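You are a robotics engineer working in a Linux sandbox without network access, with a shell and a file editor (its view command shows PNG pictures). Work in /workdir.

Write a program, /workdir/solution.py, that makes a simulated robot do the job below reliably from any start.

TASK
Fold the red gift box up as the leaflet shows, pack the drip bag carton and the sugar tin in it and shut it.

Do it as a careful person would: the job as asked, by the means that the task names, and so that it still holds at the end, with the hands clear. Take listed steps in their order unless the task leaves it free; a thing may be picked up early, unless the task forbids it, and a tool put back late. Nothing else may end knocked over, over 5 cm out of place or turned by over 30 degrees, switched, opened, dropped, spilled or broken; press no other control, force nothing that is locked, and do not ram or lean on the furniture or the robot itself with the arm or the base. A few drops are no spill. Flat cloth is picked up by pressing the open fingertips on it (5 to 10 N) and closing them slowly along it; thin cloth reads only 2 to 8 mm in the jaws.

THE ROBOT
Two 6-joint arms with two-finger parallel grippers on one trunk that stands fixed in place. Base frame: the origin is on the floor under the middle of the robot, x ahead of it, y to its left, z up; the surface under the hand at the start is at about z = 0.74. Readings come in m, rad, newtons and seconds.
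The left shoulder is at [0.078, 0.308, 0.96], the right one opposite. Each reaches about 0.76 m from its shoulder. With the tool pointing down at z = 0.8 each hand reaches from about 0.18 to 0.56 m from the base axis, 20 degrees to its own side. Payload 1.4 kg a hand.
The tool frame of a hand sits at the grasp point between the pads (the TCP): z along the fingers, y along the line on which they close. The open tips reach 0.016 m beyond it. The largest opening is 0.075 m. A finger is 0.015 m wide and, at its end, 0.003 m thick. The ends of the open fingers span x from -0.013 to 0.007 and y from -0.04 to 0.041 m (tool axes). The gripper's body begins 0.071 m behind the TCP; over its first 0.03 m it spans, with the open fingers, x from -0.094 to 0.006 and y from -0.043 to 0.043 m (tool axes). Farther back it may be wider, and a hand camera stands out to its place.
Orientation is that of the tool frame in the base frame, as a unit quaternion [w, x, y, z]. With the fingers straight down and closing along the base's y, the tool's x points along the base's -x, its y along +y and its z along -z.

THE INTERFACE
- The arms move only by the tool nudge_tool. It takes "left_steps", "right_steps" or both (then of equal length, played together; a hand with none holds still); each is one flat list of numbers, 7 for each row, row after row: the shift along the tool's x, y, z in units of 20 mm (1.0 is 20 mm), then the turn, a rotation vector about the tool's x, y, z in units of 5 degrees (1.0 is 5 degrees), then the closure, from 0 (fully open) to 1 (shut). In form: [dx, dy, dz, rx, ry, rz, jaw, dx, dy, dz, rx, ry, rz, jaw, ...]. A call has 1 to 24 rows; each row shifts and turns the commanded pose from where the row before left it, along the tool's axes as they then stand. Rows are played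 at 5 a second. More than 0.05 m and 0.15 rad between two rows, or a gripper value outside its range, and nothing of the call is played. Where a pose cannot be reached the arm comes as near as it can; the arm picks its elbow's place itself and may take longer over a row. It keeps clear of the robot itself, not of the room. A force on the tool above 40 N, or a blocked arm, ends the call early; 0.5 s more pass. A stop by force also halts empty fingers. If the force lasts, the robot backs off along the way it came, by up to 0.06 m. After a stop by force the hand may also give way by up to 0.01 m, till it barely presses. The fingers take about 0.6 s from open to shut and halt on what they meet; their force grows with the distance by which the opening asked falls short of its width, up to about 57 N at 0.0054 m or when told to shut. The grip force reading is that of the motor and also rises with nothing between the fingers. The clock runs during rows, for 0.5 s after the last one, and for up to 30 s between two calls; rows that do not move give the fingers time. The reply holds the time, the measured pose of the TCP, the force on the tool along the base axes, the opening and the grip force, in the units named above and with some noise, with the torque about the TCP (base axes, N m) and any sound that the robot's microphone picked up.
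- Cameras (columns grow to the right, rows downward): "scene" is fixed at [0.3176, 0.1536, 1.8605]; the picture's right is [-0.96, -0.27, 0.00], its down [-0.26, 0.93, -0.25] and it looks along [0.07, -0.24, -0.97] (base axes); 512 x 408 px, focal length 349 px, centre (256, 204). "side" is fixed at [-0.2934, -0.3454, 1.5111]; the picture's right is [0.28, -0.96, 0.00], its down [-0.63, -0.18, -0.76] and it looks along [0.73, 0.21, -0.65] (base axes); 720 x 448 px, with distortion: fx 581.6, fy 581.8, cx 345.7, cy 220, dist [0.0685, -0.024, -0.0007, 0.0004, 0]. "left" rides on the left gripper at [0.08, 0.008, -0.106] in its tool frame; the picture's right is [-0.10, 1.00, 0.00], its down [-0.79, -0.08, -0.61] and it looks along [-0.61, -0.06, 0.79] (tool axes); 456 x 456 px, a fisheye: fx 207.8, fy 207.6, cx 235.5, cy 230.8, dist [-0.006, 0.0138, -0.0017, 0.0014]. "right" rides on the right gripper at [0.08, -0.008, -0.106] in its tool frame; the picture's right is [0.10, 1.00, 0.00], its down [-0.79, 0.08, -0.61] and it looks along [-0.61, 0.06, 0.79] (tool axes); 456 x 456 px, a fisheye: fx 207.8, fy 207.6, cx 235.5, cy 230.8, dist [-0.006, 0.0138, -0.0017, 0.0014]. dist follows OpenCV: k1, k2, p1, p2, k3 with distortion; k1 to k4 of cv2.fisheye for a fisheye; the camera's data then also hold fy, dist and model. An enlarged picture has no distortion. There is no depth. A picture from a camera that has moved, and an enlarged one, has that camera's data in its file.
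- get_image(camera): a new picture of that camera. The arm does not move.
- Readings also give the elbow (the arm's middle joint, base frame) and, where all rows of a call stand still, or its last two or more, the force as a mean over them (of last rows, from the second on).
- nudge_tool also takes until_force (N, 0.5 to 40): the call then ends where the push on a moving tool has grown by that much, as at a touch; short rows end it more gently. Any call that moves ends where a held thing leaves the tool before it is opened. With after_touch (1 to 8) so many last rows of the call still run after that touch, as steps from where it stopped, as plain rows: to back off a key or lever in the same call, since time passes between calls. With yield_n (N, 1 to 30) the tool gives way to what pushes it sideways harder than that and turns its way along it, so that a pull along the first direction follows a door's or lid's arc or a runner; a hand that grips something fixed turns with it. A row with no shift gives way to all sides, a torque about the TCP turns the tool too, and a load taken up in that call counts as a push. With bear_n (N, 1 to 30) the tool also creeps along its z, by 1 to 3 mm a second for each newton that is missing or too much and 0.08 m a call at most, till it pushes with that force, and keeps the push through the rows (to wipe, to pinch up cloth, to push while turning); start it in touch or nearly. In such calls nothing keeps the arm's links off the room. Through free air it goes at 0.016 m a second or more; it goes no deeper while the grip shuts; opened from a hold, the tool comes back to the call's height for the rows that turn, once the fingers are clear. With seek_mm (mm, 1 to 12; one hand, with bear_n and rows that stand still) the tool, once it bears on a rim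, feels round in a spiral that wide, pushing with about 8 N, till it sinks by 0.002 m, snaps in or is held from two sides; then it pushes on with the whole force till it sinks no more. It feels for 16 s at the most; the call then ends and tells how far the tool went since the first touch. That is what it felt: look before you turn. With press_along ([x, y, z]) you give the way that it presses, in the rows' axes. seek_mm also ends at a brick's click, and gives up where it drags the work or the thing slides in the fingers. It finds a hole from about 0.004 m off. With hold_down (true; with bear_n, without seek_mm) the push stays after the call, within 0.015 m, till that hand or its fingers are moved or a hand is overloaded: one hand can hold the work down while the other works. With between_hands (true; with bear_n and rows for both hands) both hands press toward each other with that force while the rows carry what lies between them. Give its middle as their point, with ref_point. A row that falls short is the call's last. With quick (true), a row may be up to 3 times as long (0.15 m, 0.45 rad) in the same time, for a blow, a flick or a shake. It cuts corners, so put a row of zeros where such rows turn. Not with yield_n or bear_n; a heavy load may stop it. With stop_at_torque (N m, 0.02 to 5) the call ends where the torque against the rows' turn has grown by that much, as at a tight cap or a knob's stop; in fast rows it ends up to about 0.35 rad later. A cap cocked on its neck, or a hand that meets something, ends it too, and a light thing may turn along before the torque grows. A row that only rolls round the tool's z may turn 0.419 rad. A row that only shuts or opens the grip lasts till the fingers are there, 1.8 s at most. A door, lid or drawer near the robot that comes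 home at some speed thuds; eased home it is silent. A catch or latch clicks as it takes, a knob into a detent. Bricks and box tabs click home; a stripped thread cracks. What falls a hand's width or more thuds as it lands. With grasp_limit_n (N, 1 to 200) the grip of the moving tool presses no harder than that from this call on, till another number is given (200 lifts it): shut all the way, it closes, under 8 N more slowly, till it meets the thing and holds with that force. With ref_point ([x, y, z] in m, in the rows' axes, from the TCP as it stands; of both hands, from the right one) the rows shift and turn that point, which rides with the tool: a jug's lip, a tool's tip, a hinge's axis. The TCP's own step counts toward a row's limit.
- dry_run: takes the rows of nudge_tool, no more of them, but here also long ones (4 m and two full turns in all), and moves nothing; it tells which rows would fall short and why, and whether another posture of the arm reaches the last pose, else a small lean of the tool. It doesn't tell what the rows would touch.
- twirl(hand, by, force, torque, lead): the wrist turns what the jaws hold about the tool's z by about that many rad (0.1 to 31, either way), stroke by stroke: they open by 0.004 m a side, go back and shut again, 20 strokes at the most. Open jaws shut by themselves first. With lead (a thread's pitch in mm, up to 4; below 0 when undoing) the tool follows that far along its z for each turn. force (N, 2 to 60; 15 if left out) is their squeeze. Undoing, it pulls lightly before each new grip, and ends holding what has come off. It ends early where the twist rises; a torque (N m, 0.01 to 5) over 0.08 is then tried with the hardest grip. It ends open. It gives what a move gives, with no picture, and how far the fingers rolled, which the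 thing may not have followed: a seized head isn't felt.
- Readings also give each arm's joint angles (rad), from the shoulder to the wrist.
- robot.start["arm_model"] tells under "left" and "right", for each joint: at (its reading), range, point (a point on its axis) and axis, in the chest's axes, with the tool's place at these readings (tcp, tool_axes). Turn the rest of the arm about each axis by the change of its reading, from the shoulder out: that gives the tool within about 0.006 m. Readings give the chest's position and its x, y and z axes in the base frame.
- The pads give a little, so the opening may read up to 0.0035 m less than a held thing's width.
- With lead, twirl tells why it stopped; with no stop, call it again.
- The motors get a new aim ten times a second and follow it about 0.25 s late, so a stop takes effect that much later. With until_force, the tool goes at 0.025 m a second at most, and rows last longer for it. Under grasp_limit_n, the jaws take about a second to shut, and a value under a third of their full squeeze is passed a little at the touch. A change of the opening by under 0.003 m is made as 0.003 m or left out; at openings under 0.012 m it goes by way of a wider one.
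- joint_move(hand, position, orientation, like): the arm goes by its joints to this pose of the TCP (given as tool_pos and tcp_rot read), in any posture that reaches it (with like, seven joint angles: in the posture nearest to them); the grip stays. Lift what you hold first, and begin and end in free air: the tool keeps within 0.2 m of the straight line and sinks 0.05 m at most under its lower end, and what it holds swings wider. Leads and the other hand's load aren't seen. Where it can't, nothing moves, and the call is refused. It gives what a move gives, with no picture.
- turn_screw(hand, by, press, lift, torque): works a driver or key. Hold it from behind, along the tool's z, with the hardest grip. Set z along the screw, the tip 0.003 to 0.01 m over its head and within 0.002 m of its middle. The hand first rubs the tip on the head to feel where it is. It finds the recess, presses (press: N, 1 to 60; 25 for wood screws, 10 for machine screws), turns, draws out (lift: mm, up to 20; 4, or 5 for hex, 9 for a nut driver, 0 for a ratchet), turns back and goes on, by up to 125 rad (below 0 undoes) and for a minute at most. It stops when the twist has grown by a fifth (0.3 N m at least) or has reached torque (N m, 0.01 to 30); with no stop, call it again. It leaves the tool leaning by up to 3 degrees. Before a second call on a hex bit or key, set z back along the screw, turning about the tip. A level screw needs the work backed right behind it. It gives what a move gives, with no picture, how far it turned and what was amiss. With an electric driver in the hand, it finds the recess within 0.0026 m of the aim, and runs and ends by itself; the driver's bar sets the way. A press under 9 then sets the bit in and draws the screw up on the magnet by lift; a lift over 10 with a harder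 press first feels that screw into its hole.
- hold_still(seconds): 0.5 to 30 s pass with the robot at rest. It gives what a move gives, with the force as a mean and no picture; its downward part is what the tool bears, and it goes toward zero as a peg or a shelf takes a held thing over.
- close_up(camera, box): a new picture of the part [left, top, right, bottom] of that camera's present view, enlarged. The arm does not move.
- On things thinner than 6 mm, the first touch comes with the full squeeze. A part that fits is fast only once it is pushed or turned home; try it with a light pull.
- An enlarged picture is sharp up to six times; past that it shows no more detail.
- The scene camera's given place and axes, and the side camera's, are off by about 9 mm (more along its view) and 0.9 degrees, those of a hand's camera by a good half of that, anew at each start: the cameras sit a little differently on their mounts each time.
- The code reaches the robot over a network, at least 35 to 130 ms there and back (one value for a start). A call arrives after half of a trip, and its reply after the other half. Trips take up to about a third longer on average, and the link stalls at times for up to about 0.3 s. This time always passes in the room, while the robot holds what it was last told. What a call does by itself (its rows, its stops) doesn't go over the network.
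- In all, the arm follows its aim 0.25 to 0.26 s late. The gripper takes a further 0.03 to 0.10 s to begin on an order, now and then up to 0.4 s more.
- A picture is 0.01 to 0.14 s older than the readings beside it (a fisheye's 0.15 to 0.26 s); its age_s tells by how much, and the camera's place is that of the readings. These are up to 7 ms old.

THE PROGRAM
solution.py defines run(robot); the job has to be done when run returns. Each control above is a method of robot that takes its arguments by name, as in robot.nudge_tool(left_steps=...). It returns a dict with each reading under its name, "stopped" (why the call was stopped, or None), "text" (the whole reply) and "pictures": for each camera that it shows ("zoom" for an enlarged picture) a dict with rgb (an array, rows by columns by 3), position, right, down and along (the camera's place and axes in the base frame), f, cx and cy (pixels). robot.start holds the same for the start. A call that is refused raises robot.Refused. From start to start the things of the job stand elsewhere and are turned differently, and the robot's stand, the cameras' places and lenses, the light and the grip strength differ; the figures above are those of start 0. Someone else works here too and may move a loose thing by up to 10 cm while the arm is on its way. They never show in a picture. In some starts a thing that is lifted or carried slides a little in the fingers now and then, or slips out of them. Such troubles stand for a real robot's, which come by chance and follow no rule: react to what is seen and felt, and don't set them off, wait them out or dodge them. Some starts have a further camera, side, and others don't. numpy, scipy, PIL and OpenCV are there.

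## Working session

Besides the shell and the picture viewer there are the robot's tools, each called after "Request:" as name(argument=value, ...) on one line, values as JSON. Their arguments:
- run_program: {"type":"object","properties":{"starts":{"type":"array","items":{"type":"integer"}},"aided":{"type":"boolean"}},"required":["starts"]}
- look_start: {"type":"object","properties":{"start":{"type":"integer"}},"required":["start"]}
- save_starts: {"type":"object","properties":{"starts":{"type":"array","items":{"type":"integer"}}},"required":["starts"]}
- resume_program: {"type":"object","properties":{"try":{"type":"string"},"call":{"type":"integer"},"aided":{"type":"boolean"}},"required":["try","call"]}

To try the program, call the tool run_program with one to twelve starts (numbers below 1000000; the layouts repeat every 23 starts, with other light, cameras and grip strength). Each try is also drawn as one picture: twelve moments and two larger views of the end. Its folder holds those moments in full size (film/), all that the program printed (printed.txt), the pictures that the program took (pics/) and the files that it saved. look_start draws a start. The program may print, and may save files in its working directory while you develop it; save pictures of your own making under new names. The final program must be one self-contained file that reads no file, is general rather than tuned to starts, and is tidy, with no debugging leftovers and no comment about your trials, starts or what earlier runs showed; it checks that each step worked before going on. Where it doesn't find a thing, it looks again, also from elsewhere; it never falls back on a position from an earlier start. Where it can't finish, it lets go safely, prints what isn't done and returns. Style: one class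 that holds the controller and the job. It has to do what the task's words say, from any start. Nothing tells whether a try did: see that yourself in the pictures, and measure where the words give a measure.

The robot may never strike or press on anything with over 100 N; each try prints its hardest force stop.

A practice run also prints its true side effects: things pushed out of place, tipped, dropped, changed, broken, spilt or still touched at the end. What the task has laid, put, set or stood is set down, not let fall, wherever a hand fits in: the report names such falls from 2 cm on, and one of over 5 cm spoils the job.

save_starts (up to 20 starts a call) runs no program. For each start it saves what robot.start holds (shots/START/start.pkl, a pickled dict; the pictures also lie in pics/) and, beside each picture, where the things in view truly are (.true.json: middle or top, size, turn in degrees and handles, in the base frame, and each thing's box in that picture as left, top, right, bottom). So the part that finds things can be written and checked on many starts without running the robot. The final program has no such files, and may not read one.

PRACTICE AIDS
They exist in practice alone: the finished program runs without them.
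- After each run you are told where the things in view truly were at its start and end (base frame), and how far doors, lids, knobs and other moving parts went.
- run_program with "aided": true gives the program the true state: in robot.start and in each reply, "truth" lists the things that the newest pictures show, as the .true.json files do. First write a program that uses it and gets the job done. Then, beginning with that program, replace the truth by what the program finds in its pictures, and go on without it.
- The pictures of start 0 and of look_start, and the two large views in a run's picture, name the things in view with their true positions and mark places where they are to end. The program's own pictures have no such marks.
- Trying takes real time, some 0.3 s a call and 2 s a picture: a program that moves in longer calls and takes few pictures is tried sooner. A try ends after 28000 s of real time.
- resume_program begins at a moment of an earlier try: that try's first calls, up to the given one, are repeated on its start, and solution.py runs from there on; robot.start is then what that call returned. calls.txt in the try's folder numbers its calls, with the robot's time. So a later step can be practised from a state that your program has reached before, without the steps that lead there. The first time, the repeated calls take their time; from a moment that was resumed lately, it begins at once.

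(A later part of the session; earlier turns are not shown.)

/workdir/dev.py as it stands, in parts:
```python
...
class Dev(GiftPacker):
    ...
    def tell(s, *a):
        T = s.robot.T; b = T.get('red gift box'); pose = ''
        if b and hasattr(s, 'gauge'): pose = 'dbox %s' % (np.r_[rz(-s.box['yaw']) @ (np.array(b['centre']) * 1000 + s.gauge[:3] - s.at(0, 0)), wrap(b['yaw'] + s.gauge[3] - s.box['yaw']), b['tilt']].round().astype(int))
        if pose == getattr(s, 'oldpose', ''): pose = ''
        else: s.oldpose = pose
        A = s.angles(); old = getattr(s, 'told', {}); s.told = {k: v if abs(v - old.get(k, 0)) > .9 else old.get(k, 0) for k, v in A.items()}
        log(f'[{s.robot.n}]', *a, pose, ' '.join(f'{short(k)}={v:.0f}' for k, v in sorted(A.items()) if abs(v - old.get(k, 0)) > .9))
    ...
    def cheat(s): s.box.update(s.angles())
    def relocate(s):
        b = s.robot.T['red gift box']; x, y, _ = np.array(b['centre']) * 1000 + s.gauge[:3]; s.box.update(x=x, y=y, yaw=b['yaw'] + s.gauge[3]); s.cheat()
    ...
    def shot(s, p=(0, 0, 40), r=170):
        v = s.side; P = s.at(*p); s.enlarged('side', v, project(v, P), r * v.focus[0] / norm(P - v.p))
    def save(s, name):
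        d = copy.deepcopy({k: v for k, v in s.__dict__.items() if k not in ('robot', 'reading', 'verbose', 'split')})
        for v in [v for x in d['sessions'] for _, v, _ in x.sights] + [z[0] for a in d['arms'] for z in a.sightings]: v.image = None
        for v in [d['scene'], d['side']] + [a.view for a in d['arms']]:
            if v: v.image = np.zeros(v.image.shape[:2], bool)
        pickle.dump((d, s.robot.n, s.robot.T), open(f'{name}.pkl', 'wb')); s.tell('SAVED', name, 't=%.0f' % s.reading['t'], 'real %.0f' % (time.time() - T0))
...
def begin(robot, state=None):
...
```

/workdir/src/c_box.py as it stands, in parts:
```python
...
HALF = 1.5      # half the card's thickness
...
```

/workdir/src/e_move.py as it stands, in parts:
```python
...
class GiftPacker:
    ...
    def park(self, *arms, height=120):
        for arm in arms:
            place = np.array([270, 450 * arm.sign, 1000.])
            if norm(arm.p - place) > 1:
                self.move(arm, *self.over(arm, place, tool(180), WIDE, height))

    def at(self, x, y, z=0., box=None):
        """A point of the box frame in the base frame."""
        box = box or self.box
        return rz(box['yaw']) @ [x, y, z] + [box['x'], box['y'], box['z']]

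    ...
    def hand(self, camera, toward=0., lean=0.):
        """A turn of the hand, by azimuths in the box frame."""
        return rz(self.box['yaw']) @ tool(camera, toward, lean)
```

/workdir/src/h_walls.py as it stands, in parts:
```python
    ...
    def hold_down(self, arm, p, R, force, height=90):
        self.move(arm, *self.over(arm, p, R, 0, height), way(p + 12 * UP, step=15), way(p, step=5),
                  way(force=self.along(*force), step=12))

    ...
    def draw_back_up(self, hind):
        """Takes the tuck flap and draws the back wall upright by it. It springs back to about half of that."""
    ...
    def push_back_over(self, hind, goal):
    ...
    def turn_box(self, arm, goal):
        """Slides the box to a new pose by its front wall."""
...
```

```bash
cd /workdir && cat src/e_move.py src/h_walls.py src/i_sides.py
```

```text
class Trouble(Exception):
    """The job cannot go on."""


class Setback(Exception):
    """A step has failed and may be tried again."""


def between(start, end, least=1):
    """Aims (place, turn, opening) that lead from one to another in steps that a row can take."""
    shift, turn = end[0] - start[0], rotvec(start[1].T @ end[1])
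    count = max(least, int(max(norm(shift) / 48, norm(turn) / .145)) + 1)
    return [(start[0] + share * shift, start[1] @ rot(share * turn), end[2]) for share in np.arange(1, count + 1) / count]


def level(tracks):
    """Makes the hands' lists of aims equally long."""
    length = max(len(aims) for _, aims in tracks)
    return [(arm, aims + aims[-1:] * (length - len(aims))) for arm, aims in tracks]


def way(p=None, R=None, opening=None, force=NONE, step=30., rest=0):
    """A waypoint of the fingertips: the force they are to exert there, the mm a row, and rows of rest after it."""
    return SimpleNamespace(p=p, R=R, opening=opening, force=np.asarray(force, float), step=step, rest=rest)


class GiftPacker:
    def __init__(self, robot):
        self.robot = robot
        self.reading = robot.start
        self.left, self.right = self.arms = [self.make_arm('left', 1), self.make_arm('right', -1)]
        self.scene = make_view(robot.start['pictures']['scene'])
        self.scene_errors = np.zeros(6)
        self.box = dict(dict.fromkeys(PANELS, 0.), z=741.5)
        self.sessions = []

    def make_arm(self, name, sign):
        start = self.robot.start
        model, chest = start['arm_model'][name], np.array(start['chest position'])
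        turn = from_axes(*model['tool_axes'])
        low, high = np.array(model['range'])[JOINTS].T
        arm = SimpleNamespace(
            name=name, sign=sign, zero=np.array(model['at'])[JOINTS], low=low, high=high, turn=turn,
            points=(np.array(model['point'])[JOINTS] + chest) * 1000, axes=unit(np.array(model['axis'])[JOINTS]),
            tip=(np.array(model['tcp']) + chest) * 1000 + turn @ TIP, errors=np.zeros(len(ERROR_SPREAD)),
            opening=WIDE, sightings=[])
        self.adopt_reading(arm)
        tcp, R = self.read_pose(arm)
        view = make_view(start['pictures'][name])
        arm.camera, arm.view = (R.T @ (view.p - tcp) - TIP, R.T @ view.R), view
        return arm

    # ------------------------------------------------------------ moving

    def other(self, arm):
        return self.right if arm is self.left else self.left

    def joints(self, arm):
        return np.array(self.reading[f'{arm.name}_joint angles'])[JOINTS]

    def gap(self, arm):
        return self.reading[f'{arm.name}_opening'] * 1000

    def read_pose(self, arm):
        R = Rotation.from_quat(np.roll(self.reading[f'{arm.name}_tcp_rot'], -1)).as_matrix()
        return np.array(self.reading[f'{arm.name}_tool_pos']) * 1000, R

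    def command_reading(self, arm):
        """Commands the pose that is read, so that the pose from which the next rows count is known."""
        try:
            self.robot.joint_move(hand=arm.name, position=list(self.reading[f'{arm.name}_tool_pos']),
                                  orientation=list(self.reading[f'{arm.name}_tcp_rot']),
                                  like=list(self.reading[f'{arm.name}_joint angles']))
        except self.robot.Refused as refusal:
            print(f'{arm.name} hand: {refusal}')
        arm.sent = (*self.read_pose(arm), arm.opening)
        return arm.sent

    def adopt_reading(self, arm):
        arm.aim = self.command_reading(arm)
        arm.order, arm.lag, arm.force = self.joints(arm), np.zeros(6), NONE
        arm.q = arm.order + arm.errors[:6]
        arm.p, arm.R = true_pose(arm, arm.order, arm.errors)

    def push(self, arm):
        """The force that the fingertips exert, from how far the soft joints are held off their orders."""
        q = self.joints(arm)
        A = levers(arm, q) / (STIFFNESS * FRICTION)[:, None]
        return np.linalg.lstsq(A, (arm.order - arm.lag - q) / FRICTION, rcond=None)[0]

    def links(self, arm, force=NONE):
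        q = self.joints(arm)
        return q + slack(arm, q, arm.lag, force)

    def felt(self, arm):
        """Where the fingertips truly are."""
        return true_pose(arm, self.links(arm, self.push(arm)), arm.errors)[0]

    def plan(self, arm, point):
        """The aims for one waypoint. Turns are made joint by joint, so that the wrist stays within its range."""
        p0, R0, q0, force0, opening0 = arm.p, arm.R, arm.q, arm.force, arm.opening
        p1 = p0 if point.p is None else np.asarray(point.p, float)
        R1 = R0 if point.R is None else point.R
        opening1 = opening0 if point.opening is None else point.opening
        turn = rotvec(R1 @ R0.T)
        far = norm(turn) > .8
        q1 = solve(arm, p1, R1)[0] if far else q0
        sweep = abs(q1 - q0).sum() if far else norm(turn)
        count = int(max(norm(p1 - p0) / point.step, sweep / min(.12, point.step / 100),
                        norm(point.force - force0) * 3 / point.step)) + 1
        aims = []
        for share in np.arange(1, count + 1) / count:
            if far and share < 1:
                R = true_pose(arm, q0 + share * (q1 - q0) - arm.errors[:6], arm.errors)[1]
            else:
                R = rot(turn * share) @ R0
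            arm.p, arm.R, arm.force = p0 + share * (p1 - p0), R, force0 + share * (point.force - force0)
            arm.opening = opening0 + share * (opening1 - opening0)
            aims += self.order(arm)
        return aims + aims[-1:] * point.rest

    def order(self, arm):
        """Aims for the arm's new target, which is set off by what its force and the joints' friction will take."""
        q = solve(arm, arm.p, arm.R, arm.q)[0]
        arm.lag, arm.q = np.clip(arm.lag + 2 * (q - arm.q), -FRICTION, FRICTION), q
        motors = q - arm.errors[:6] - slack(arm, q, arm.lag, arm.force)
        arm.order = np.clip(motors + arm.lag + levers(arm, q) @ arm.force / STIFFNESS, arm.low, arm.high)
        tip, R = chain(arm, arm.order)[:2]
        before, arm.aim = arm.aim, (tip - R @ TIP, R, arm.opening)
        return between(before, arm.aim)

    def rows(self, arm, aims):
        rows = []
        for aim in aims:
            (p0, R0, _), (p1, R1, opening), arm.sent = arm.sent, aim, aim
            rows += [*(p1 - p0) @ R0 / 20, *np.degrees(rotvec(R0.T @ R1)) / 5, np.clip(1 - opening / WIDE, 0, 1)]
        return [float(value) for value in rows]

    def play(self, tracks, **options):
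        """Plays the aims of one hand or both.

        A call that ends early resets the commands of both arms. After a mere slip or a row that fell a little
        short, the hands go on from where they are.
        """
        tracks, breaks = level(tracks), 0
        while tracks[0][1]:
            self.reading = self.robot.nudge_tool(
                **{f'{arm.name}_steps': self.rows(arm, aims[:24]) for arm, aims in tracks}, **options)
            short = re.search(r'out of reach.*', self.reading['text'])
            why = self.reading['stopped'] or (short and short[0])
            if not why:
                tracks = [(arm, aims[24:]) for arm, aims in tracks]
                continue
            breaks += 1
            if breaks > 4 or not re.search('left the tool|out of reach', why):
                for arm in self.arms:
                    self.adopt_reading(arm)
                raise Setback(why)
            row = re.search(r'row (\d+)', why)
            rest = {arm.name: aims[int(row[1]) + 1 if row else 1:] for arm, aims in tracks}
            ahead = [rest.get(arm.name) or [arm.aim] for arm in self.arms]
            tracks = level([(arm, between(self.command_reading(arm), aims[0], 4) + aims[1:])
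                            for arm, aims in zip(self.arms, ahead)])

    def move(self, arm, *points, **options):
        self.play([(arm, [aim for point in points for aim in self.plan(arm, point)])], **options)

    def move_both(self, *pairs):
        """Moves the hands in step through pairs of waypoints, the left hand's first."""
        tracks = [(arm, []) for arm in self.arms]
        for pair in pairs:
            tracks = level([(arm, aims + self.plan(arm, point)) for (arm, aims), point in zip(tracks, pair)])
        self.play(tracks)

    def wait(self, seconds):
        for done in np.arange(0, seconds, 30):
            self.reading = self.robot.hold_still(seconds=float(min(30, seconds - done)))

    def rise(self, arm, height):
        """Waypoints that draw a hand back along its fingers, then up to this height over the table."""
        top = self.box['z'] + height
        back = arm.p - arm.R[:, 2] * np.clip(top - arm.p[2], 0, 85)
        return [way(step=15), way(back, step=20), way([*back[:2], max(top, back[2])])]

    def over(self, arm, p, R, opening, height):
        """Waypoints to above a place, crossing at this height over the table."""
        return self.rise(arm, height) + [way([*p[:2], max(p[2], self.box['z'] + height)], R, opening, step=40)]

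    def park(self, *arms, height=120):
        for arm in arms:
            place = np.array([270, 450 * arm.sign, 1000.])
            if norm(arm.p - place) > 1:
                self.move(arm, *self.over(arm, place, tool(180), WIDE, height))

    def at(self, x, y, z=0., box=None):
        """A point of the box frame in the base frame."""
        box = box or self.box
        return rz(box['yaw']) @ [x, y, z] + [box['x'], box['y'], box['z']]

    def along(self, x, y, z=0.):
        return rz(self.box['yaw']) @ [x, y, z]

    def hand(self, camera, toward=0., lean=0.):
        """A turn of the hand, by azimuths in the box frame."""
        return rz(self.box['yaw']) @ tool(camera, toward, lean)

    # ------------------------------------------------------------ ways to fold a panel

    def on_panel(self, name, angle, radius, aside=0.):
        """A point in a panel folded to this angle, the way from its crease to that point, and the way it folds."""
        panel = PANELS[name]
        R, t = frames({**self.box, name: angle})[name]
        return R @ (panel.crease + radius * panel.out + aside * abs(cross(panel.out, UP))) + t, R @ panel.out, R[:, 2]

    def against(self, name, angle, radius, aside, R, force=0., step=6):
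        """A waypoint at which the shut fingertips push on the outside of a panel folded to this angle."""
        p, _, normal = self.on_panel(name, angle, radius, aside)
        return way(p - (HALF + abs(normal @ R[:, :2]) @ [6, 2.5]) * normal, R, 0, force * normal, step)

    def hold_down(self, arm, p, R, force, height=90):
        self.move(arm, *self.over(arm, p, R, 0, height), way(p + 12 * UP, step=15), way(p, step=5),
                  way(force=self.along(*force), step=12))

    def lift_edge(self, arm, name, length, aside, camera, angle, push):
        """Sets a flat run of panels aslant: one finger's pad presses on its cut edge and rolls up with it."""
        out = self.on_panel(name, 0, length)[1]

        def at_edge(a, off=NONE, push=0., lift=0., step=5.):
            edge, radial, normal = self.on_panel(name, a, length, aside)
            R = tool(self.box['yaw'] + camera, azimuth(out), max(12 - a, -10))
            finger = R[:, 1] * np.sign(R[:, 1] @ out) * 17
            return way(edge - HALF * normal - finger + off, R, 34, lift * normal - push * radial, step)

        landing = at_edge(0, 8 * out)
        self.move(arm, *self.over(arm, landing.p, landing.R, 34, 90), at_edge(0, 8 * out + 12 * UP, step=20))
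        self.move(arm, landing, way(rest=2), at_edge(0, 8 * out, 0, -3), at_edge(0, NONE, 2, -2.5, 3),
                  at_edge(0, NONE, max(push, 7), -2.5))
        self.move(arm, at_edge(0, NONE, push, -1))
        give = (arm.p - self.felt(arm)) @ out
        for a in np.arange(4, angle + 1, 4):
            self.move(arm, at_edge(a, NONE, push, .5, 2.5))
            if (arm.p - self.felt(arm)) @ self.on_panel(name, a, 0)[1] > give + 5:
                break
        self.wait(10)
        self.move(arm, at_edge(a, NONE, 3, 0, 10), at_edge(a, 30 * out, step=15))

    def overfold(self, arm, name, radius, aside, turn, start, goal, force, dwell):
        """Pushes a panel round to well past its place, holds it there for its crease to set, and lets it back."""
        def touching(a, push=0., step=6):
            return self.against(name, a, radius, aside, turn(a), push, step)

        self.move(arm, *[touching(a, force * share) for a, share in zip(np.linspace(start, goal - 25, 9), np.linspace(.2, 1, 9))])
        for _ in range(12):
            normal = self.on_panel(name, goal - 10, 0)[2]
            short = np.degrees((touching(goal).p - self.felt(arm)) @ normal / radius)
            if short < 2 or force > 16:
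                break
            force = max(force, self.push(arm) @ normal + .5)
            self.move(arm, touching(goal - max(0, short - 25), force, 4))
        self.tell('overfolded', int(short), int(force))
        self.wait(dwell)
        self.move(arm, *[touching(goal - back, min(force, 5) * share, 8)
                         for back, share in ((10, .7), (25, .4), (40, .2), (55, 0), (70, 0), (85, 0))])

    # ------------------------------------------------------------ front and back wall

    def pinch(self, arm):
        """Shuts the fingers slowly on a panel."""
        self.move(arm, *[way(opening=opening) for opening in np.linspace(arm.opening, 0, 8)], way(rest=3))
        if self.gap(arm) > 4.5:
            raise Setback('the fingers did not shut on one panel')

    def raise_front(self, fore, hind):
        """Rocks the blank on its creased back so that the front wall lifts, takes that and bends it over."""
        camera = 90 + 90 * hind.sign

        def gripped(tilt, angle, opening, back=0., step=10):
            crease = np.array([-20. * hind.sign, 54 - 108 * cos(tilt), 108 * sin(tilt)])
            p = crease + (26 + back) * np.array([0, -cos(angle), sin(angle)])
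            R = rz(self.box['yaw']) @ rx(90 - angle) @ tool(camera, camera, 28)
            return way(self.at(*p), R, opening, step=step)

        before = gripped(17, 22, 60, 75, 20)
        self.move(fore, *self.over(fore, before.p, before.R, 60, 90), before)
        self.hold_down(hind, self.at(0, 150, HALF), self.hand(camera, 90, 20), (0, 0, -5))
        self.tell('rocked')
        self.move(fore, gripped(17, 22, 60))
        self.park(hind)
        self.pinch(fore)
        self.tell('gripped', self.gap(fore), self.reading[fore.name+'_grip_force'])
        self.move(fore, gripped(0, 45, 0), *[gripped(0, angle, 0) for angle in np.linspace(55, 149, 8)])
        self.tell('bent')
        self.wait(60)
        self.move(fore, *[gripped(0, angle, 0) for angle in (125, 110, 100, 89)], way(opening=30, rest=4),
                  gripped(0, 89, 30, 60))

    def draw_back_up(self, hind):
        """Takes the tuck flap and draws the back wall upright by it. It springs back to about half of that."""
        camera = 90 + 90 * hind.sign

        def gripped(opening=0, pull=0., away=0., step=12, **angles):
            box = {**self.box, **angles}
            R, t = frames(box)['tuck']
            turn = rz(box['yaw']) @ rx(max(box['back'] + box['lid'] + box['tuck'], 28) - 90) @ tool(camera, camera, 25)
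            return way(R @ [0, 236, 0] + t - away * turn[:, 2], turn, opening, pull * (R[:, 1] + R[:, 2] / 2), step)

        height = gripped().p[2] - self.box['z']
        back = self.box['back'] + max(0, 30 - height) / 3.1
        before = gripped(60, away=70, step=20, back=back)
        self.move(hind, *self.over(hind, before.p, before.R, 60, 130), before,
                  way(gripped(back=back).p + self.along(0, 62), step=10), gripped(60, step=8, back=back))
        self.pinch(hind)
        self.tell('gripped', self.gap(hind))
        self.move(hind, *[gripped(pull=3, back=a, lid=10, tuck=-3) for a in np.linspace(22, 92, 6)])
        self.tell('up')
        self.wait(15)
        self.move(hind, *[gripped(back=a, lid=9, tuck=0) for a in (75, 60, 45)], way(opening=30, rest=4),
                  gripped(30, away=70, back=45, lid=9, tuck=0))

    def push_back_over(self, hind, goal):
        def turn(a):
            return self.hand(90 + 90 * hind.sign, 90, np.interp(a, [60, 130], [63, 42]))

        self.move(hind, way(self.at(0, 280, 110), turn(0), 0), way(self.at(0, 250, 36), step=20),
                  way(self.at(0, 130, 30), step=15))
        self.overfold(hind, 'back', 45, 0, turn, 40, goal, 4, 40)
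        self.move(hind, way(self.at(0, 240, 50), step=15))

    def turn_box(self, arm, goal):
        """Slides the box to a new pose by its front wall."""
        def gripped(share, opening=0, away=0., step=12):
            box = {**self.box, **{key: self.box[key] + share * wrap(goal[key] - self.box[key], period)
                                  for key, period in (('x', 4000), ('y', 4000), ('yaw', 360))}}
            R = rz(box['yaw']) @ tool(90 + 90 * arm.sign, 90 + 90 * arm.sign, 35)
            return way(self.at(-25 * arm.sign, -55, 26, box) - away * R[:, 2], R, opening, step=step)

        above = gripped(0, 50, 70, 20)
        self.move(arm, way([300, 150 * arm.sign, self.box['z'] + 250], above.R, 50),
                  way([*gripped(0, away=130).p[:2], self.box['z'] + 240]), above, gripped(0, 50))
        self.pinch(arm)
        self.tell('gripped')
        self.move(arm, *map(gripped, np.linspace(0, 1, 7)[1:]))
        self.tell('turned')
        self.move(arm, way(opening=30, rest=4), gripped(1, 30, 80))
        self.box.update(goal)

    # ------------------------------------------------------------ ears and side walls

    def sided(self, arm, camera, toward, lean):
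        """A turn of the right hand at the box's right side, or its mirror image for the left."""
        return self.hand(*[90 + (90 - angle) * arm.sign for angle in (camera, toward)], lean)

    def beside(self, arm, x, y, z):
        """A point of the box frame, with x toward this arm's side."""
        return self.at(-arm.sign * x, y, z)

    def hold_floor(self, arm, force=(0, 0, -15)):
        self.hold_down(arm, self.beside(arm, 35, -3, HALF + 3), self.sided(arm, -20, -38, 37), force, 100)

    def fold_ear(self, arm, wall, goal):
        name, sign = f'{arm.name} {wall} ear', 1 if wall == 'back' else -1
        R = self.sided(arm, -158, -48, 42) if wall == 'back' else self.sided(arm, -158, 3, 32)
        start = self.box[name] - 22
        entry = self.against(name, start, 36 if start > 30 else 70, 67 * sign, R).p
        self.move(arm, *self.over(arm, entry, R, 0, 85), way(entry, step=15))
        self.overfold(arm, name, 36, 67 * sign, lambda a: R, start, goal, 1.5, 10)

    def roll_side(self, arm):
        """Scoops a slanting side up, rolls its inner wall over the ears and squeezes its tabs into their slots."""
        def turn(lean, forward=28):
            return rz(self.box['yaw']) @ ry(-arm.sign * lean) @ tool(-90, -90, forward)

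        def finger(x, z, lean, opening, force=(0, 0), step=7):
            """The inner finger's tip at a place in the side wall's cross section."""
            p = self.beside(arm, x + opening / 2 * cos(lean), -8, z - opening / 2 * sin(lean))
            return way(p, turn(lean), opening, self.along(-arm.sign * force[0], 0, force[1]), step)

        first = finger(235, 6, 38, 0, step=12)
        self.move(arm, *self.over(arm, first.p, first.R, 0, 70), finger(235, 20, 38, 0, step=20))
        self.move(arm, first, finger(208, 6, 38, 0, step=5),
                  *[finger(96 + r * cos(a), r * sin(a), 38, max(0, a - 35), (-sin(a), cos(a)))
                    for a, r in ((10, 108), (20, 103), (35, 99), (50, 97), (65, 97), (80, 97), (92, 97))])
        self.tell('upright'); self.shot()
        for a in (105, 120, 135, 150, 165, 180, 195, 210, 225, 240):
            x, z, lean = 88 + 40 * cos(a) + 3 * sin(a), 60 + 40 * sin(a) - 3 * cos(a), np.interp(a, [90, 180, 240], [38, 15, 3])
            self.move(arm, finger(x, z, lean, max((99 - x) / cos(lean), 57 * (a < 180)), (-3 * sin(a) * (a < 180), 3 * cos(a)), 5))
            self.tell(a)
        self.shot()
        for opening in (24, 18, 12, 0):
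            self.move(arm, way(self.beside(arm, min(96 - opening / 2, 90), -8, 15), turn(0), opening, step=4, rest=1))
            self.tell(opening, self.gap(arm))
        self.shot()
        self.move(arm, way(opening=35, rest=4), way(arm.p - 75 * arm.R[:, 2], step=15))
```

```bash
cd /workdir && cat src/d_see.py src/f_look.py src/g_drag.py
```

```text
# ---------------------------------------------------------------- pictures

def redness(colours):
    return (colours[..., 0] - colours[..., 1]) / (colours[..., 0] + 10)


def is_warm(colours):
    return colours[..., 0] - colours[..., 2] > .2 * colours[..., 0] + 8


def make_view(picture):
    image = cv2.GaussianBlur(np.asarray(picture['rgb'], np.float32), (0, 0), .7)
    warm = redness(image[is_warm(image)])
    card, table = warm[warm > .41], warm[warm <= .41]
    return SimpleNamespace(
        image=image, p=np.array(picture['position']) * 1000,
        R=from_axes(picture['right'], picture['down'], picture['along']),
        focus=np.array([picture['f'], picture.get('fy', picture['f'])]),
        centre=np.array([picture['cx'], picture['cy']]) - .5,
        fisheye=np.r_[np.array(picture['dist'])[::-1], 1] if picture.get('model') == 'fisheye' else None,
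        limit=(np.median(card) + np.median(table)) / 2 if min(len(card), len(table)) > 200 else .41)


def through_lens(view, local):
    if view.fisheye is None:
        return local[..., :2] / np.maximum(local[..., 2:], 1) * view.focus + view.centre
    radius = norm(local[..., :2]) + 1e-9
    angle = np.arctan2(radius, local[..., 2])
    return local[..., :2] * (angle * np.polyval(view.fisheye, angle ** 2) / radius)[..., None] * view.focus + view.centre


def project(view, points):
    return through_lens(view, (points - view.p) @ view.R)


def pick(image, pixels):
    pixels = np.clip(pixels, -9, 9999).astype(np.float32)
    return cv2.remap(image, pixels[..., 0], pixels[..., 1], cv2.INTER_LINEAR)


def silhouette(view, points, faces):
    mask = np.zeros(view.image.shape[:2], np.uint8)
    for side in (-HALF, 0, HALF):
        pixels = np.round(np.clip(project(view, points + side * faces), -999, 1999) * 8).astype(np.int32)
        for outline in np.split(pixels, np.nonzero(np.diff(OWNER))[0] + 1):
            cv2.fillPoly(mask, [outline], 1, shift=3)
    return mask


def find_outline(view, placed, reach):
    """Where the card's outline lies in a view, within so many pixels of where the model has it.

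    Gives the rim points found, how many pixels each lies farther out, and the pixels for each mm moved.
    """
    points, outward, faces = rims(placed)
    mask = silhouette(view, points, faces)
    pixels = project(view, points)
    slopes = np.stack([project(view, points + step) - pixels for step in np.eye(3) / 10], -1) * 10
    normals = unit(dot(slopes, cross(outward, faces)[:, None]))[:, ::-1] * [1, -1]
    normals *= np.sign(dot(dot(slopes, outward[:, None]), normals))[:, None]
    gains = (slopes * normals[..., None]).sum(1)
    points = points + HALF * np.sign(dot(gains, faces))[:, None] * faces
    pixels = project(view, points)
    index = np.nonzero(~pick(mask, pixels[:, None] + normals[:, None] * np.arange(2, 6)[:, None]).any(1))[0]
    if not len(index):
        return index, points[index], np.zeros(0), gains[index]

    steps = np.arange(-reach - 4, reach + 4.1, .5)
    colours = pick(view.image, pixels[index, None] + normals[index, None] * steps[:, None])
    red = redness(colours)
    ground = (red < view.limit) & (is_warm(colours) | (colours[..., 0] > 120))
    mean = np.full((1, 8), 1 / 8, np.float32)
    within = cv2.filter2D(np.clip((red - view.limit) / .08, -1, 1).astype(np.float32), -1, mean, anchor=(7, 0))
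    beyond = cv2.filter2D(ground.astype(np.float32) * 2 - 1, -1, mean, anchor=(0, 0))
    best = (within + beyond - .4 * abs(steps) / (reach + 1))[:, 8:-8].argmax(1) + 8
    rows = np.arange(len(index))
    across = colours[rows[:, None], best[:, None] + np.arange(-7, 8)]
    across = across - across[:, -2:].mean(1, keepdims=True)
    card = across[:, :2].mean(1, keepdims=True)
    share = np.clip(dot(across, card) / (dot(card, card) + 1e-6), 0, 1)
    good = (within[rows, best] > .5) & (beyond[rows, best] > .5)
    index = index[good]
    return index, points[index], (steps[best] + (share.sum(1) - 7.5) / 2)[good], gains[index]


def fit_box(box, spread, views, reaches=(12, 8, 5, 3, 2)):
    """Fits the figures named in spread, and the cameras within their own spread, to the card's outline.

    Gives the box and the doubt left in each figure. The views are corrected in place.
    """
    box, keys = dict(box), list(spread)
    prior = np.concatenate([[spread[key] for key in keys]] + [view.spread for view in views]) ** -2.
    total = np.zeros(len(prior))
    for reach in reaches:
        placed, rows, misses = frames(box), [], []
        for n, view in enumerate(views):
            index, points, miss, gains = find_outline(view, placed, reach)
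            row = np.zeros((len(index), len(prior)))
            for i, key in enumerate(keys):
                row[:, i] = dot(gains, motion(placed, key, points, index))
            row[:, len(keys) + 6 * n:][:, :6] = -np.c_[gains, cross(points - view.p, gains)]
            view.support = (abs(miss) < 1).sum()
            rows.append(row)
            misses.append(miss)
        J, miss = np.concatenate(rows), np.concatenate(misses)
        step = np.zeros(len(prior))
        for scale in np.geomspace(reach, reach / 4, 5):
            weights = 1 / (1 + ((miss - J @ step) / scale) ** 2) ** 2 / (1 + 2 * scale) ** 2
            information = (J.T * weights) @ J + np.diag(prior)
            step = np.linalg.solve(information, J.T @ (weights * miss) - prior * total)
        total += step
        for key, change in zip(keys, step):
            box[key] += change
        for view, change in zip(views, step[len(keys):].reshape(-1, 6)):
            view.p, view.R = view.p + change[:3], rot(change[3:]) @ view.R
    return box, np.linalg.inv(information)


def camera_spread(shift, turn):
    return np.repeat([shift, np.radians(turn)], 3)


def table_grid(z, cell):
    x, y = np.meshgrid(np.arange(0., 960, cell), np.arange(-680., 680, cell))
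    return np.stack([x, y, np.full_like(x, z)], -1)


def search_blank(view, z, cell=4):
    """The place and turn of the flat blank that fit a view best, and how well, from 0 to 1."""
    grid = table_grid(z, cell)
    colours = pick(view.image, project(view, grid))
    evidence = np.where(redness(colours) > view.limit, 1, -1. * is_warm(colours)).astype(np.float32)
    best, size = (0, 0, 0, 0), 320 // cell
    for yaw in range(-180, 180, 3):
        shape = np.zeros((2 * size + 1,) * 2, np.float32)
        for panel in PANELS.values():
            cv2.fillPoly(shape, [np.round(panel.outline @ rz(yaw)[:2, :2].T / cell + size).astype(np.int32)], 1)
        kernel = 2 * shape - cv2.dilate(shape, np.ones((9, 9)))
        _, score, _, (i, j) = cv2.minMaxLoc(cv2.filter2D(evidence, -1, kernel, borderType=cv2.BORDER_CONSTANT))
        best = max(best, (score / abs(kernel).sum(), *grid[j, i, :2], yaw))
    return best


def finger_ends(opening):
    return np.array([[5.8, side * (opening / 2 + 1.7), -1.5] for side in (-1, 1)])


def find_finger_ends(view, camera, opening):
    """The pixels at which the two open fingers end, in an enlarged picture of the hand's own camera."""
    warmth = view.image[..., 0] - view.image[..., 2]
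    dark = (warmth < np.maximum(.5 * cv2.dilate(warmth, np.ones((31, 31))), 15)).astype(np.float32)
    found = []
    for side, end in zip((-1, 1), finger_ends(opening)):
        corners = end + [[0, 0, 0], [0, 4 * side, -20], [0, -1.7 * side, -20], [-25, -1.7 * side, -20]]
        pixels = through_lens(view, (corners - camera[0]) @ camera[1])
        shape = np.zeros((61, 61), np.float32)
        cv2.fillConvexPoly(shape, cv2.convexHull((pixels - pixels[0] + 30).astype(np.int32)), 1)
        score = cv2.filter2D(dark, -1, shape / shape.sum() - (1 - shape) / (1 - shape).sum() * 2)
        rows, columns = np.indices(score.shape)
        score[np.hypot(columns - pixels[0, 0], rows - pixels[0, 1]) > .17 * view.focus[0]] = -1
        _, best, _, (u, v) = cv2.minMaxLoc(score)
        near = (dark > 0) & (abs(columns - u) < 12) & (abs(rows - v) < 15)
        if best < .45 or not near.any():
            return None
        top = rows[near].min()
        found.append([columns[near & (rows < top + 4)].mean(), top - .5])
    return np.array(found)

    # ------------------------------------------------------------ looking

    def enlarged(self, camera, view, pixel, half):
        height, width = view.image.shape[:2]
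        half = min(half, height / 2 - 1)
        u, v = np.clip(pixel, half, [width - half, height - half])
        frame = [int(u - half), int(v - half), int(u + half), int(v + half)]
        return make_view(self.robot.close_up(camera=camera, box=frame)['pictures']['zoom'])

    def scene_view(self, p=None, radius=0):
        """A picture from above: all of it, or enlarged around a point."""
        if p is None:
            view = make_view(self.robot.get_image(camera='scene')['pictures']['scene'])
        else:
            half = radius * self.scene.focus[0] / ((p - self.scene.p) @ self.scene.R[:, 2])
            view = self.enlarged('scene', self.scene, project(self.scene, p), half)
        view.p, view.R = view.p + self.scene_errors[:3], rot(self.scene_errors[3:]) @ view.R
        view.spread = camera_spread(.5, .02)
        return view

    def hand_view(self, arm):
        self.reading = self.robot.hold_still(seconds=.5)
        view = make_view(self.robot.get_image(camera=arm.name)['pictures'][arm.name])
        view.links = self.links(arm, arm.force)
        view.p, view.R = camera_pose(arm, view.links, arm.errors)
        view.spread = camera_spread(.8, .2)
        return view

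    def find_blank(self):
        for _ in range(3):
            score, x, y, yaw = search_blank(self.scene_view(), self.box['z'])
            if score > .5:
                self.box.update(x=x, y=y, yaw=yaw)
                view = self.scene_view(self.at(0, 70), 250)
                self.box = fit_box(self.box, dict(x=20, y=20, yaw=10), [view])[0]
                return view
            self.park(*self.arms)
        raise Trouble('the flat box was not found')

    def calibrate(self, stations):
        """Learns how the arms and cameras are off, by looking at the flat blank from several stations."""
        for _ in range(3):
            view = self.find_blank()
            view.spread = camera_spread(15, 1.5)
            session = SimpleNamespace(box=dict(self.box), sights=[], shift=np.zeros(3))
            session.sights.append((None, view, fit_box(self.box, {}, [view], (5, 3, 2))[1]))
            self.sessions.append(session)
            middle = np.clip(self.at(0, 60), [390, -50, 0], [440, 50, 1000])
            for arm in self.arms:
                for x, y, z, camera, toward, lean in stations:
                    R = tool(camera * arm.sign, toward * arm.sign, lean)
                    self.move(arm, way(middle + [x, y * arm.sign, z], R, WIDE, step=40))
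                    self.sight_blank(arm, session)
                self.park(arm)
            before = dict(self.box)
            self.find_blank()
            if norm(self.at(0, 200) - self.at(0, 200, box=before)) + norm(self.at(0, 0) - self.at(0, 0, box=before)) < 6:
                return
            self.sessions.pop()
        raise Trouble('the flat box does not lie still')

    def sight_blank(self, arm, session):
        view = self.hand_view(arm)
        if len(arm.sightings) < 3:
            zoom = self.enlarged(arm.name, arm.view, through_lens(arm.view, -arm.camera[0] @ arm.camera[1]),
                                 .45 * arm.view.focus[0])
            ends = find_finger_ends(zoom, arm.camera, self.gap(arm))
            if ends is not None:
                arm.sightings.append((zoom, self.gap(arm), ends))
        turn = rz(session.box['yaw'] - self.box['yaw'])
        view.p, view.R = self.at(0, 0, box=session.box) + turn @ (view.p - self.at(0, 0)), turn @ view.R
        view.spread = camera_spread(15, 4)
        doubt = fit_box(session.box, {}, [view], (35, 28, 20, 14, 9, 5, 3, 2))[1]
        if view.support > 70:
            session.sights.append((arm, view, doubt + np.diag(camera_spread(.4, .1) ** 2)))
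            self.adjust()

    def adjust(self):
        """Finds the errors of both arms and of the scene camera, and the table's height, that explain all sights."""
        size = len(ERROR_SPREAD)
        spread = np.r_[ERROR_SPREAD, ERROR_SPREAD, camera_spread(12, .9), 15, [50] * 3 * len(self.sessions)]
        whiten = {id(view): np.linalg.inv(np.linalg.cholesky(doubt))
                  for session in self.sessions for _, view, doubt in session.sights}

        def unpack(scaled):
            left, right, scene, height, shifts = np.split(scaled * spread, [size, 2 * size, 2 * size + 6, 2 * size + 7])
            return {'left': left, 'right': right}, scene, 741.5 + height[0], shifts.reshape(-1, 3)

        def misfit(scaled):
            errors, scene, z, shifts = unpack(scaled)
            groups = []
            for session, (x, y, yaw) in zip(self.sessions, shifts):
                origin, back = self.at(0, 0, box=session.box), rz(-yaw)
                for arm, view, _ in session.sights:
                    p, R = (camera_pose(arm, view.links, errors[arm.name]) if arm else
                            (self.scene.p + scene[:3], rot(scene[3:]) @ self.scene.R))
                    p = origin + back @ (p - [origin[0] + x, origin[1] + y, z])
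                    groups.append(whiten[id(view)] @ np.r_[p - view.p, rotvec(back @ R @ view.R.T)])
            for arm in self.arms:
                p, R = arm.camera[0] + errors[arm.name][14:], rot(errors[arm.name][11:14]) @ arm.camera[1]
                groups += [(through_lens(zoom, (finger_ends(gap) - p) @ R) - ends).ravel()
                           for zoom, gap, ends in arm.sightings]
            return np.concatenate([group / (1 + group @ group / 16) ** .3 for group in groups] + [scaled])

        guess = np.r_[self.left.errors, self.right.errors, self.scene_errors, self.box['z'] - 741.5,
                      np.concatenate([session.shift for session in self.sessions])]
        errors, self.scene_errors, z, shifts = unpack(least_squares(misfit, guess / spread, ftol=1e-3, max_nfev=25).x)
        self.left.errors, self.right.errors = errors['left'], errors['right']
        for session, shift in zip(self.sessions, shifts):
            session.shift = shift
        self.box.update({key: session.box[key] + change for key, change in zip(('x', 'y', 'yaw'), shift)}, z=z)

    # ------------------------------------------------------------ bringing the blank within reach

    def on_the_way(self, goal, share):
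        """The blank's pose that far along toward a goal, turning about the middle of its outline."""
        yaw = self.box['yaw'] + share * wrap(goal['yaw'] - self.box['yaw'])
        x, y, _ = (1 - share) * self.at(0, 60) + share * self.at(0, 60, box=goal) - rz(yaw) @ [0, 60, 0]
        return dict(self.box, x=x, y=y, yaw=yaw)

    def drag_turn(self, arm, p):
        toward = azimuth(arm.points[0] - p)
        return tool(toward + 30 * arm.sign, toward - 25 * arm.sign, 27)

    def choose_spots(self, poses):
        """Two spots of the blank that the hands can follow farthest through these poses, and how far."""
        spots = np.array([(x, y) for x in (-190, -130, -65, 0, 65, 130, 190) for y in (-25, 25)]
                         + [(x, y) for x in (-55, 0, 55) for y in (-80, 85, 140, 190, 240)], float)
        tracks = np.array([[self.at(*spot, box=pose) for pose in poses] for spot in spots])
        room = [np.minimum(560 - norm((tracks - arm.points[0])[..., :2]), tracks[..., 0] - 300) for arm in self.arms]
        apart = tracks[:, None] - tracks[None]
        margin = np.minimum(np.minimum(room[0][:, None], room[1][None]),
                            np.minimum(apart[..., 1] - 110, (norm(apart) - 260) / 2))
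        score = np.clip(np.minimum.accumulate(margin, -1), -1, 60)
        score = (100 * (score >= 0) + score / len(poses)).sum(-1)
        i, j = np.unravel_index(score.argmax(), score.shape)
        return spots[[i, j]], (np.minimum.accumulate(margin[i, j]) >= 0).sum()

    def drag_blank(self, goal):
        """Slides the flat blank to a pose under the fingertips of both hands."""
        for _ in range(7):
            if norm(self.at(0, 0) - self.at(0, 0, box=goal)) < 15 and abs(wrap(goal['yaw'] - self.box['yaw'])) < 6:
                return
            poses = [self.on_the_way(goal, share) for share in np.linspace(0, 1, 17)]
            spots, count = self.choose_spots(poses)
            tracks = np.array([[self.at(*spot, HALF, pose) for pose in poses[:max(count, 2)]] for spot in spots])
            for arm, track in zip(self.arms, tracks):
                R = self.drag_turn(arm, track[0])
                self.move(arm, *self.over(arm, track[0], R, 0, 90), way(track[0] + 15 * UP))
            pairs = [[way(track[0], step=6) for track in tracks], [way(force=-8 * UP, step=6)] * 2]
            for i in range(1, tracks.shape[1]):
                pairs.append([way(track[i], self.drag_turn(arm, track[i]), force=3 * unit(track[i] - track[i - 1]) - 8 * UP,
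                                  step=20) for arm, track in zip(self.arms, tracks)])
            self.move_both(*pairs)
            self.move_both([way(self.felt(arm), force=-4 * UP, step=6) for arm in self.arms])
            self.move_both([way(arm.p + 40 * UP, step=10) for arm in self.arms])
            self.park(*self.arms)
            self.find_blank()
        raise Trouble('the flat box could not be slid within reach')
```

```bash
cd /workdir && cat dev.py chk.py mk L mont.py off.py; ls runs | tail -8
```

```text
# ================================================================ DEV ONLY
import pickle, sys, time, builtins, traceback, glob, copy
sys.path.insert(0, '/workdir')
np.set_printoptions(suppress=True, linewidth=220, precision=1)
def log(*a):
    with open('log.txt', 'a') as f: builtins.print(*a, file=f)
TN = {'front wall': 'front', 'back wall': 'back', 'lid': 'lid', 'tuck flap': 'tuck'}
for _s in ('left', 'right'):
    for _a, _b in (('front ear', 'front ear'), ('back ear', 'back ear'), ('outer wall', 'outer'), ('wall top', 'top'), ('inner wall', 'inner'), ('lid wing', 'wing')): TN[f'{_s} {_a}'] = f'{_s} {_b}'
def short(n): return ''.join(w[0] for w in n.split()).upper() if ' ' in n else n
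class Proxy:
    def __init__(s, robot): s._r = robot; s.n = 0; s.start = robot.start; s.Refused = robot.Refused; s.T = {}; s.heard = []; s.note(robot.start)
    def note(s, r):
        for t in r.get('truth', []): s.T[TN.get(t['name'].replace('red gift box ', ''), t['name'])] = t
        if r.get('stopped'): log('   STOPPED', s.n, r['stopped'])
        for l in r.get('text', '').split('\n'):
            if 'short' in l: log('   SHORT', s.n, l[:260])
        for k in r:
            if 'sound' in k or 'hear' in k: log('   SOUND', s.n, k, r[k])
    def __getattr__(s, k):
        def f(**kw):
            s.n += 1; r = getattr(s._r, k)(**kw); s.note(r); return r
        return f
class Dev(GiftPacker):
    verbose = False
    def angles(s): return {k: t['now'] for k, t in s.robot.T.items() if 'now' in t and k in PANELS}
    def tell(s, *a):
        T = s.robot.T; b = T.get('red gift box'); pose = ''
        if b and hasattr(s, 'gauge'): pose = 'dbox %s' % (np.r_[rz(-s.box['yaw']) @ (np.array(b['centre']) * 1000 + s.gauge[:3] - s.at(0, 0)), wrap(b['yaw'] + s.gauge[3] - s.box['yaw']), b['tilt']].round().astype(int))
        if pose == getattr(s, 'oldpose', ''): pose = ''
        else: s.oldpose = pose
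        A = s.angles(); old = getattr(s, 'told', {}); s.told = {k: v if abs(v - old.get(k, 0)) > .9 else old.get(k, 0) for k, v in A.items()}
        log(f'[{s.robot.n}]', *a, pose, ' '.join(f'{short(k)}={v:.0f}' for k, v in sorted(A.items()) if abs(v - old.get(k, 0)) > .9))
    def set_gauge(s):
        b = s.robot.T.get('red gift box')
        if b: s.gauge = np.r_[s.at(0, 0) - np.array(b['centre']) * 1000, wrap(s.box['yaw'] - b['yaw'])]; log('gauge', s.gauge)
    def cheat(s): s.box.update(s.angles())
    def relocate(s):
        b = s.robot.T['red gift box']; x, y, _ = np.array(b['centre']) * 1000 + s.gauge[:3]; s.box.update(x=x, y=y, yaw=b['yaw'] + s.gauge[3]); s.cheat()
    def loc(s, p): return rz(-s.box['yaw']) @ (p - s.at(0, 0))
    def order(s, arm):
        r = super().order(arm); m = solve(arm, arm.p, arm.R, arm.q)[1]
        if m > 3 and m > getattr(s, 'miss', (0,))[0]: s.miss = (int(m), arm.name, arm.p.round().tolist(), arm.q.round(2).tolist())
        return r
    def play(s, plans, **kw):
        ok = super().play(plans, **kw)
        if hasattr(s, 'miss'): log('   IK MISS', s.robot.n, s.miss); del s.miss
        if s.verbose: s.tell(*[f'{a.name[0]} {s.loc(a.p).round().astype(int)} e{(s.loc(s.felt(a)) - s.loc(a.p)).round().astype(int)} F{(rz(-s.box["yaw"]) @ s.push(a)).round().astype(int)} o{s.gap(a):.0f}' for a, _ in plans])
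        return ok
    split = False
    def move(s, arm, *points, **kw):
        if not s.split: return super().move(arm, *points, **kw)
        k = next((i for i, p in enumerate(points) if p.step <= s.split), len(points) - 1)
        return all([GiftPacker.move(s, arm, *points[:k + 1], **kw)] + [GiftPacker.move(s, arm, p, **kw) for p in points[k + 1:]])
    def shot(s, p=(0, 0, 40), r=170):
        v = s.side; P = s.at(*p); s.enlarged('side', v, project(v, P), r * v.focus[0] / norm(P - v.p))
    def save(s, name):
        d = copy.deepcopy({k: v for k, v in s.__dict__.items() if k not in ('robot', 'reading', 'verbose', 'split')})
        for v in [v for x in d['sessions'] for _, v, _ in x.sights] + [z[0] for a in d['arms'] for z in a.sightings]: v.image = None
        for v in [d['scene'], d['side']] + [a.view for a in d['arms']]:
            if v: v.image = np.zeros(v.image.shape[:2], bool)
        pickle.dump((d, s.robot.n, s.robot.T), open(f'{name}.pkl', 'wb')); s.tell('SAVED', name, 't=%.0f' % s.reading['t'], 'real %.0f' % (time.time() - T0))
T0 = time.time()
def begin(robot, state=None):
    P = Proxy(robot)
    if state is None:
        s = Dev(P); s.side = make_view(robot.start['pictures']['side']) if 'side' in robot.start['pictures'] else None; return s
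    run, name = state.split('/')
    d, P.n, T = pickle.load(open(glob.glob(f'/workdir/runs/{run}*/{name}.pkl')[0], 'rb')); P.T = {**T, **P.T}
    s = Dev.__new__(Dev); s.__dict__.update(d); s.robot = P; s.reading = robot.start
    for a in s.arms:
        if len(a.aim) == 2: a.aim = a.sent = (*a.aim, a.opening)
    return s
def run(robot):
    try: main(robot)
    except Exception: log(traceback.format_exc()[-900:])
from off import *
import body
from scipy.spatial import cKDTree
def log(*a): pass
class Fake(GiftPacker):
    def reset(s): s.worst={}; s.n=0
    def wait(s,t): pass
    def shot(s,*a): pass
    def play(s,*a,**k): pass
    def joints(s,arm): return arm.order-arm.lag-levers(arm,arm.q)@arm.force/STIFFNESS
    def felt(s,arm): return arm.p
    def gap(s,arm): return max(arm.opening,2.2)
    def pts(s,arm):
        q=arm.q-arm.errors[:6]; p,R=true_pose(arm,q,arm.errors); p0,_,P,A=chain(arm,arm.q); P=P+p-p0
        X,N=body.hand_pts(round(arm.opening/10)*10,arm.sign); X=[(X-TIP)@R.T+p]; N=[N]
        for n,v in body.arm_parts(P/1000,A).items():
            a,b=v[:10],v[10:]; c=np.vstack([a+(b-a)*t for t in np.linspace(0,1,12)]); X.append(c); N.append([n]*len(c))
        return np.vstack(X),np.concatenate(N)
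    def note(s,k,v,info=''):
        if v<s.worst.get(k,(1e9,))[0]: s.worst[k]=(round(v),info)
    def order(s,arm):
        r=super().order(arm); p,R=true_pose(arm,arm.q-arm.errors[:6],arm.errors); s.n+=1
        at=(rz(-s.box['yaw'])@(arm.p-s.at(0,0))).round().astype(int).tolist(); w=arm.name[0]
        m=np.degrees(norm(rotvec(R@arm.R.T)))+norm(p-arm.p)
        if m>2: s.note(w+' IK',-m,f'{at} q{arm.q.round(1).tolist()}')
        if norm(arm.p-getattr(arm,'last',0))<8: return r
        arm.last=arm.p; X,N=me=s.pts(arm)
        d,n=body.plate_dist(X,N)
        if d<25: s.note(w+' plate',d,f'{n}{at}')
        d,a,b=body.pair_dist(me,s.pts(s.other(arm)))
        if d<25: s.note(w+' hands',d,f'{a}/{b}{at}')
        z=np.where(np.char.startswith(N,'f0'),99,X[:,2]-s.box['z']); i=z.argmin()
        if z[i]<8: s.note(w+' table',z[i],f'{N[i]}{at}')
        for name,(Rp,t) in frames(s.box).items():
            if name not in s.watch: continue
            Y=(X-t)@Rp; near=np.nonzero(abs(Y[:,2])<4)[0]
            if len(near):
                dd=[-cv2.pointPolygonTest(PANELS[name].outline,tuple(Y[i,:2]),True) for i in near]; i=int(np.argmin(dd))
                if dd[i]<2: s.note(f'{w} hits {name}',dd[i],f'{N[near[i]]}{at}')
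        return r
    def tell(s,*a):
        if s.worst: print(a[0],'|','; '.join(f'{k} {v[0]} {v[1]}' for k,v in s.worst.items()))
        s.reset()
def fake(state):
    s=load(state); s.__class__=Fake; s.reset(); s.watch=[]
    for a in s.arms:
        if len(a.aim)==2: a.aim=a.sent=(*a.aim,a.opening)
    return s
LID=['lid','tuck','left wing','right wing']
#!/bin/bash
# ./mk -> final solution; ./mk - <<E (dev main) -> dev solution
cd /workdir
if [ -z "$1" ]; then cat src/*.py > solution.py; else cat src/*.py dev.py > solution.py; cat "$1" >> solution.py; fi
python -m py_compile solution.py
#!/bin/bash
d=$(ls -d /workdir/runs/${1}* | tail -1); cat $(find $d -name log.txt) | sed 's/  */ /g; s/\[ /[/g; s/ \]/]/g'
import sys,glob
from PIL import Image
# mont.py run cols width [pattern] [from] [to]
run=sys.argv[1]; cols=int(sys.argv[2]); w=int(sys.argv[3]); pat=sys.argv[4] if len(sys.argv)>4 else 'pics/*zoom.png'
d=sorted(glob.glob('runs/*'))[-1] if run=='-' else glob.glob(f'runs/{run}*')[0]
fs=sorted(glob.glob(f'{d}/{pat}'))
if len(sys.argv)>5: fs=eval('fs['+sys.argv[5]+']') if ':' in sys.argv[5] else [fs[int(i)] for i in sys.argv[5].split(',')]
ims=[Image.open(f).convert('RGB') for f in fs]; ims=[i.resize((w,int(i.height*w/i.width)),Image.LANCZOS) for i in ims]
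h=max(i.height for i in ims)
W=Image.new('RGB',(w*cols,h*((len(ims)+cols-1)//cols)))
from PIL import ImageDraw
for i,im in enumerate(ims):
    ImageDraw.Draw(im).text((3,3),fs[i].split('/')[-1],fill=(0,255,0)); W.paste(im,((i%cols)*w,(i//cols)*h))
W.save('m0.png'); print(d,len(fs))
# offline helper: from off import * ; s=load('018/side')
import pickle,glob,sys
exec(''.join(open(f).read() for f in sorted(glob.glob('/workdir/src/*.py'))))
np.set_printoptions(suppress=True, linewidth=220, precision=1)
def load(state):
    run,name=state.split('/'); d,n,T=pickle.load(open(glob.glob(f'/workdir/runs/{run}*/{name}.pkl')[0],'rb'))
    s=GiftPacker.__new__(GiftPacker); s.__dict__.update(d); s.T=T; return s
033_start1
034_start1
035_start1
036_start1
037_start1
038_start1
039_start1
040_start1
```

```bash
cd /workdir && ./mk - <<'E'
def main(robot):
    s=begin(robot,'037/front'); L,F=s.left,s.right
    s.relocate(); s.tell('start')
    s.hold_down(F,s.at(0,-12,HALF),s.hand(180,-90,25),(0,0,-22)); s.tell('held')
    s.draw_back_up(L); s.tell('drawn'); s.shot((0,80,60),260); s.cheat(); s.save('drawn')
    s.verbose=True
    s.push_back_over(L,145); s.verbose=False; s.tell('pushed'); s.shot((0,80,60),260); s.save('pushed')
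    s.park(L); s.park(F); s.tell('parked'); s.relocate(); s.save('back')
    s.turn_box(L,dict(x=400,y=0,yaw=-90)); s.tell('done'); s.shot((0,30,60),260); s.save('turned')
E
```

```text
(no output)
```

Request:
resume_program(try="037_start1", call=141, aided=true)

```text
start 1: the program ran to its end; ended at 518 s after 30 calls; force stops 0; side effects: none; picture: runs/041_start1/film.png
truly, at the start (base frame, m): red gift box middle [0.446, -0.007, 0.747], turned -59.0 degrees; drip bag carton middle [0.507, 0.315, 0.754], turned -146.0 degrees; red gift box inside top [0.45, -0.005, 0.748], turned -59.0 degrees; sugar tin middle [0.461, -0.354, 0.754], turned -160.0 degrees; red gift box left inner wall middle [0.348, 0.154, 0.747], turned to 0.0 degrees (shut 90.0, open 0.0); red gift box left wall top middle [0.365, 0.127, 0.747], turned to 0.0 degrees (shut 90.0, open 0.0)
truly, at the end (base frame, m): red gift box middle [0.405, 0.003, 0.747], turned -89.0 degrees; drip bag carton middle [0.507, 0.26, 0.754], turned -136.0 degrees; red gift box inside top [0.409, 0.003, 0.748], turned -89.0 degrees; sugar tin middle [0.461, -0.354, 0.754], turned -160.0 degrees; red gift box left front ear middle [0.345, 0.116, 0.774], turned to -1.2 degrees (shut 90.0, open 0.0); red gift box front wall middle [0.347, 0.002, 0.776], turned to 81.6 degrees (shut 90.0, open 0.0); red gift box left outer wall middle [0.403, 0.126, 0.747], turned to 0.1 degrees (shut 90.0, open 0.0); red gift box left wall top middle [0.403, 0.159, 0.747], turned to -0.0 degrees (shut 90.0, open 0.0); red gift box left back ear middle [0.466, 0.117, 0.773], turned to -1.3 degrees (shut 90.0, open 0.0); red gift box left lid wing middle [0.502, 0.108, 0.849], turned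 to 1.1 degrees (shut 90.0, open 0.0); red gift box left inner wall middle [0.402, 0.191, 0.747], turned to -0.0 degrees (shut 90.0, open 0.0); red gift box back wall middle [0.468, 0.004, 0.775], turned to 72.7 degrees (shut 90.0, open 0.0); red gift box lid middle [0.503, 0.004, 0.848], turned to -13.1 degrees (shut 90.0, open 0.0); red gift box right front ear middle [0.348, -0.112, 0.774], turned to -1.2 degrees (shut 90.0, open 0.0); red gift box tuck flap middle [0.543, 0.005, 0.916], turned to -0.2 degrees (shut 90.0, open 0.0); red gift box right outer wall middle [0.407, -0.12, 0.747], turned to 0.1 degrees (shut 90.0, open 0.0)
truly, parts that move: red gift box left inner wall turns from 90 (shut) to 0 (open) degrees: 0 at the start, 0 to 0 on the way, -0 at the end; red gift box left wall top turns from 90 (shut) to 0 (open) degrees: 0 at the start, 0 to 0 on the way, -0 at the end; red gift box front wall turns from 90 (shut) to 0 (open) degrees: 81.6 at the start, 75 to 90.3 on the way, 81.6 at the end; red gift box left front ear turns from 90 (shut) to 0 (open) degrees: -1.2 at the start, -1.2 to -1.2 on the way, -1.2 at the end; red gift box left outer wall turns from 90 (shut) to 0 (open) degrees: 0.2 at the start, 0 to 0.2 on the way, 0.1 at the end; red gift box right front ear turns from 90 (shut) to 0 (open) degrees: -1.2 at the start, -1.2 to -1.2 on the way, -1.2 at the end; red gift box back wall turns from 90 (shut) to 0 (open) degrees: -0 at the start, -0 to 137.9 on the way, 72.7 at the end; red gift box left back ear turns from 90 (shut) to 0 (open) degrees: 0.5 at the start, -6.3 to 0.5 on the way, -1.3 at the end
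```

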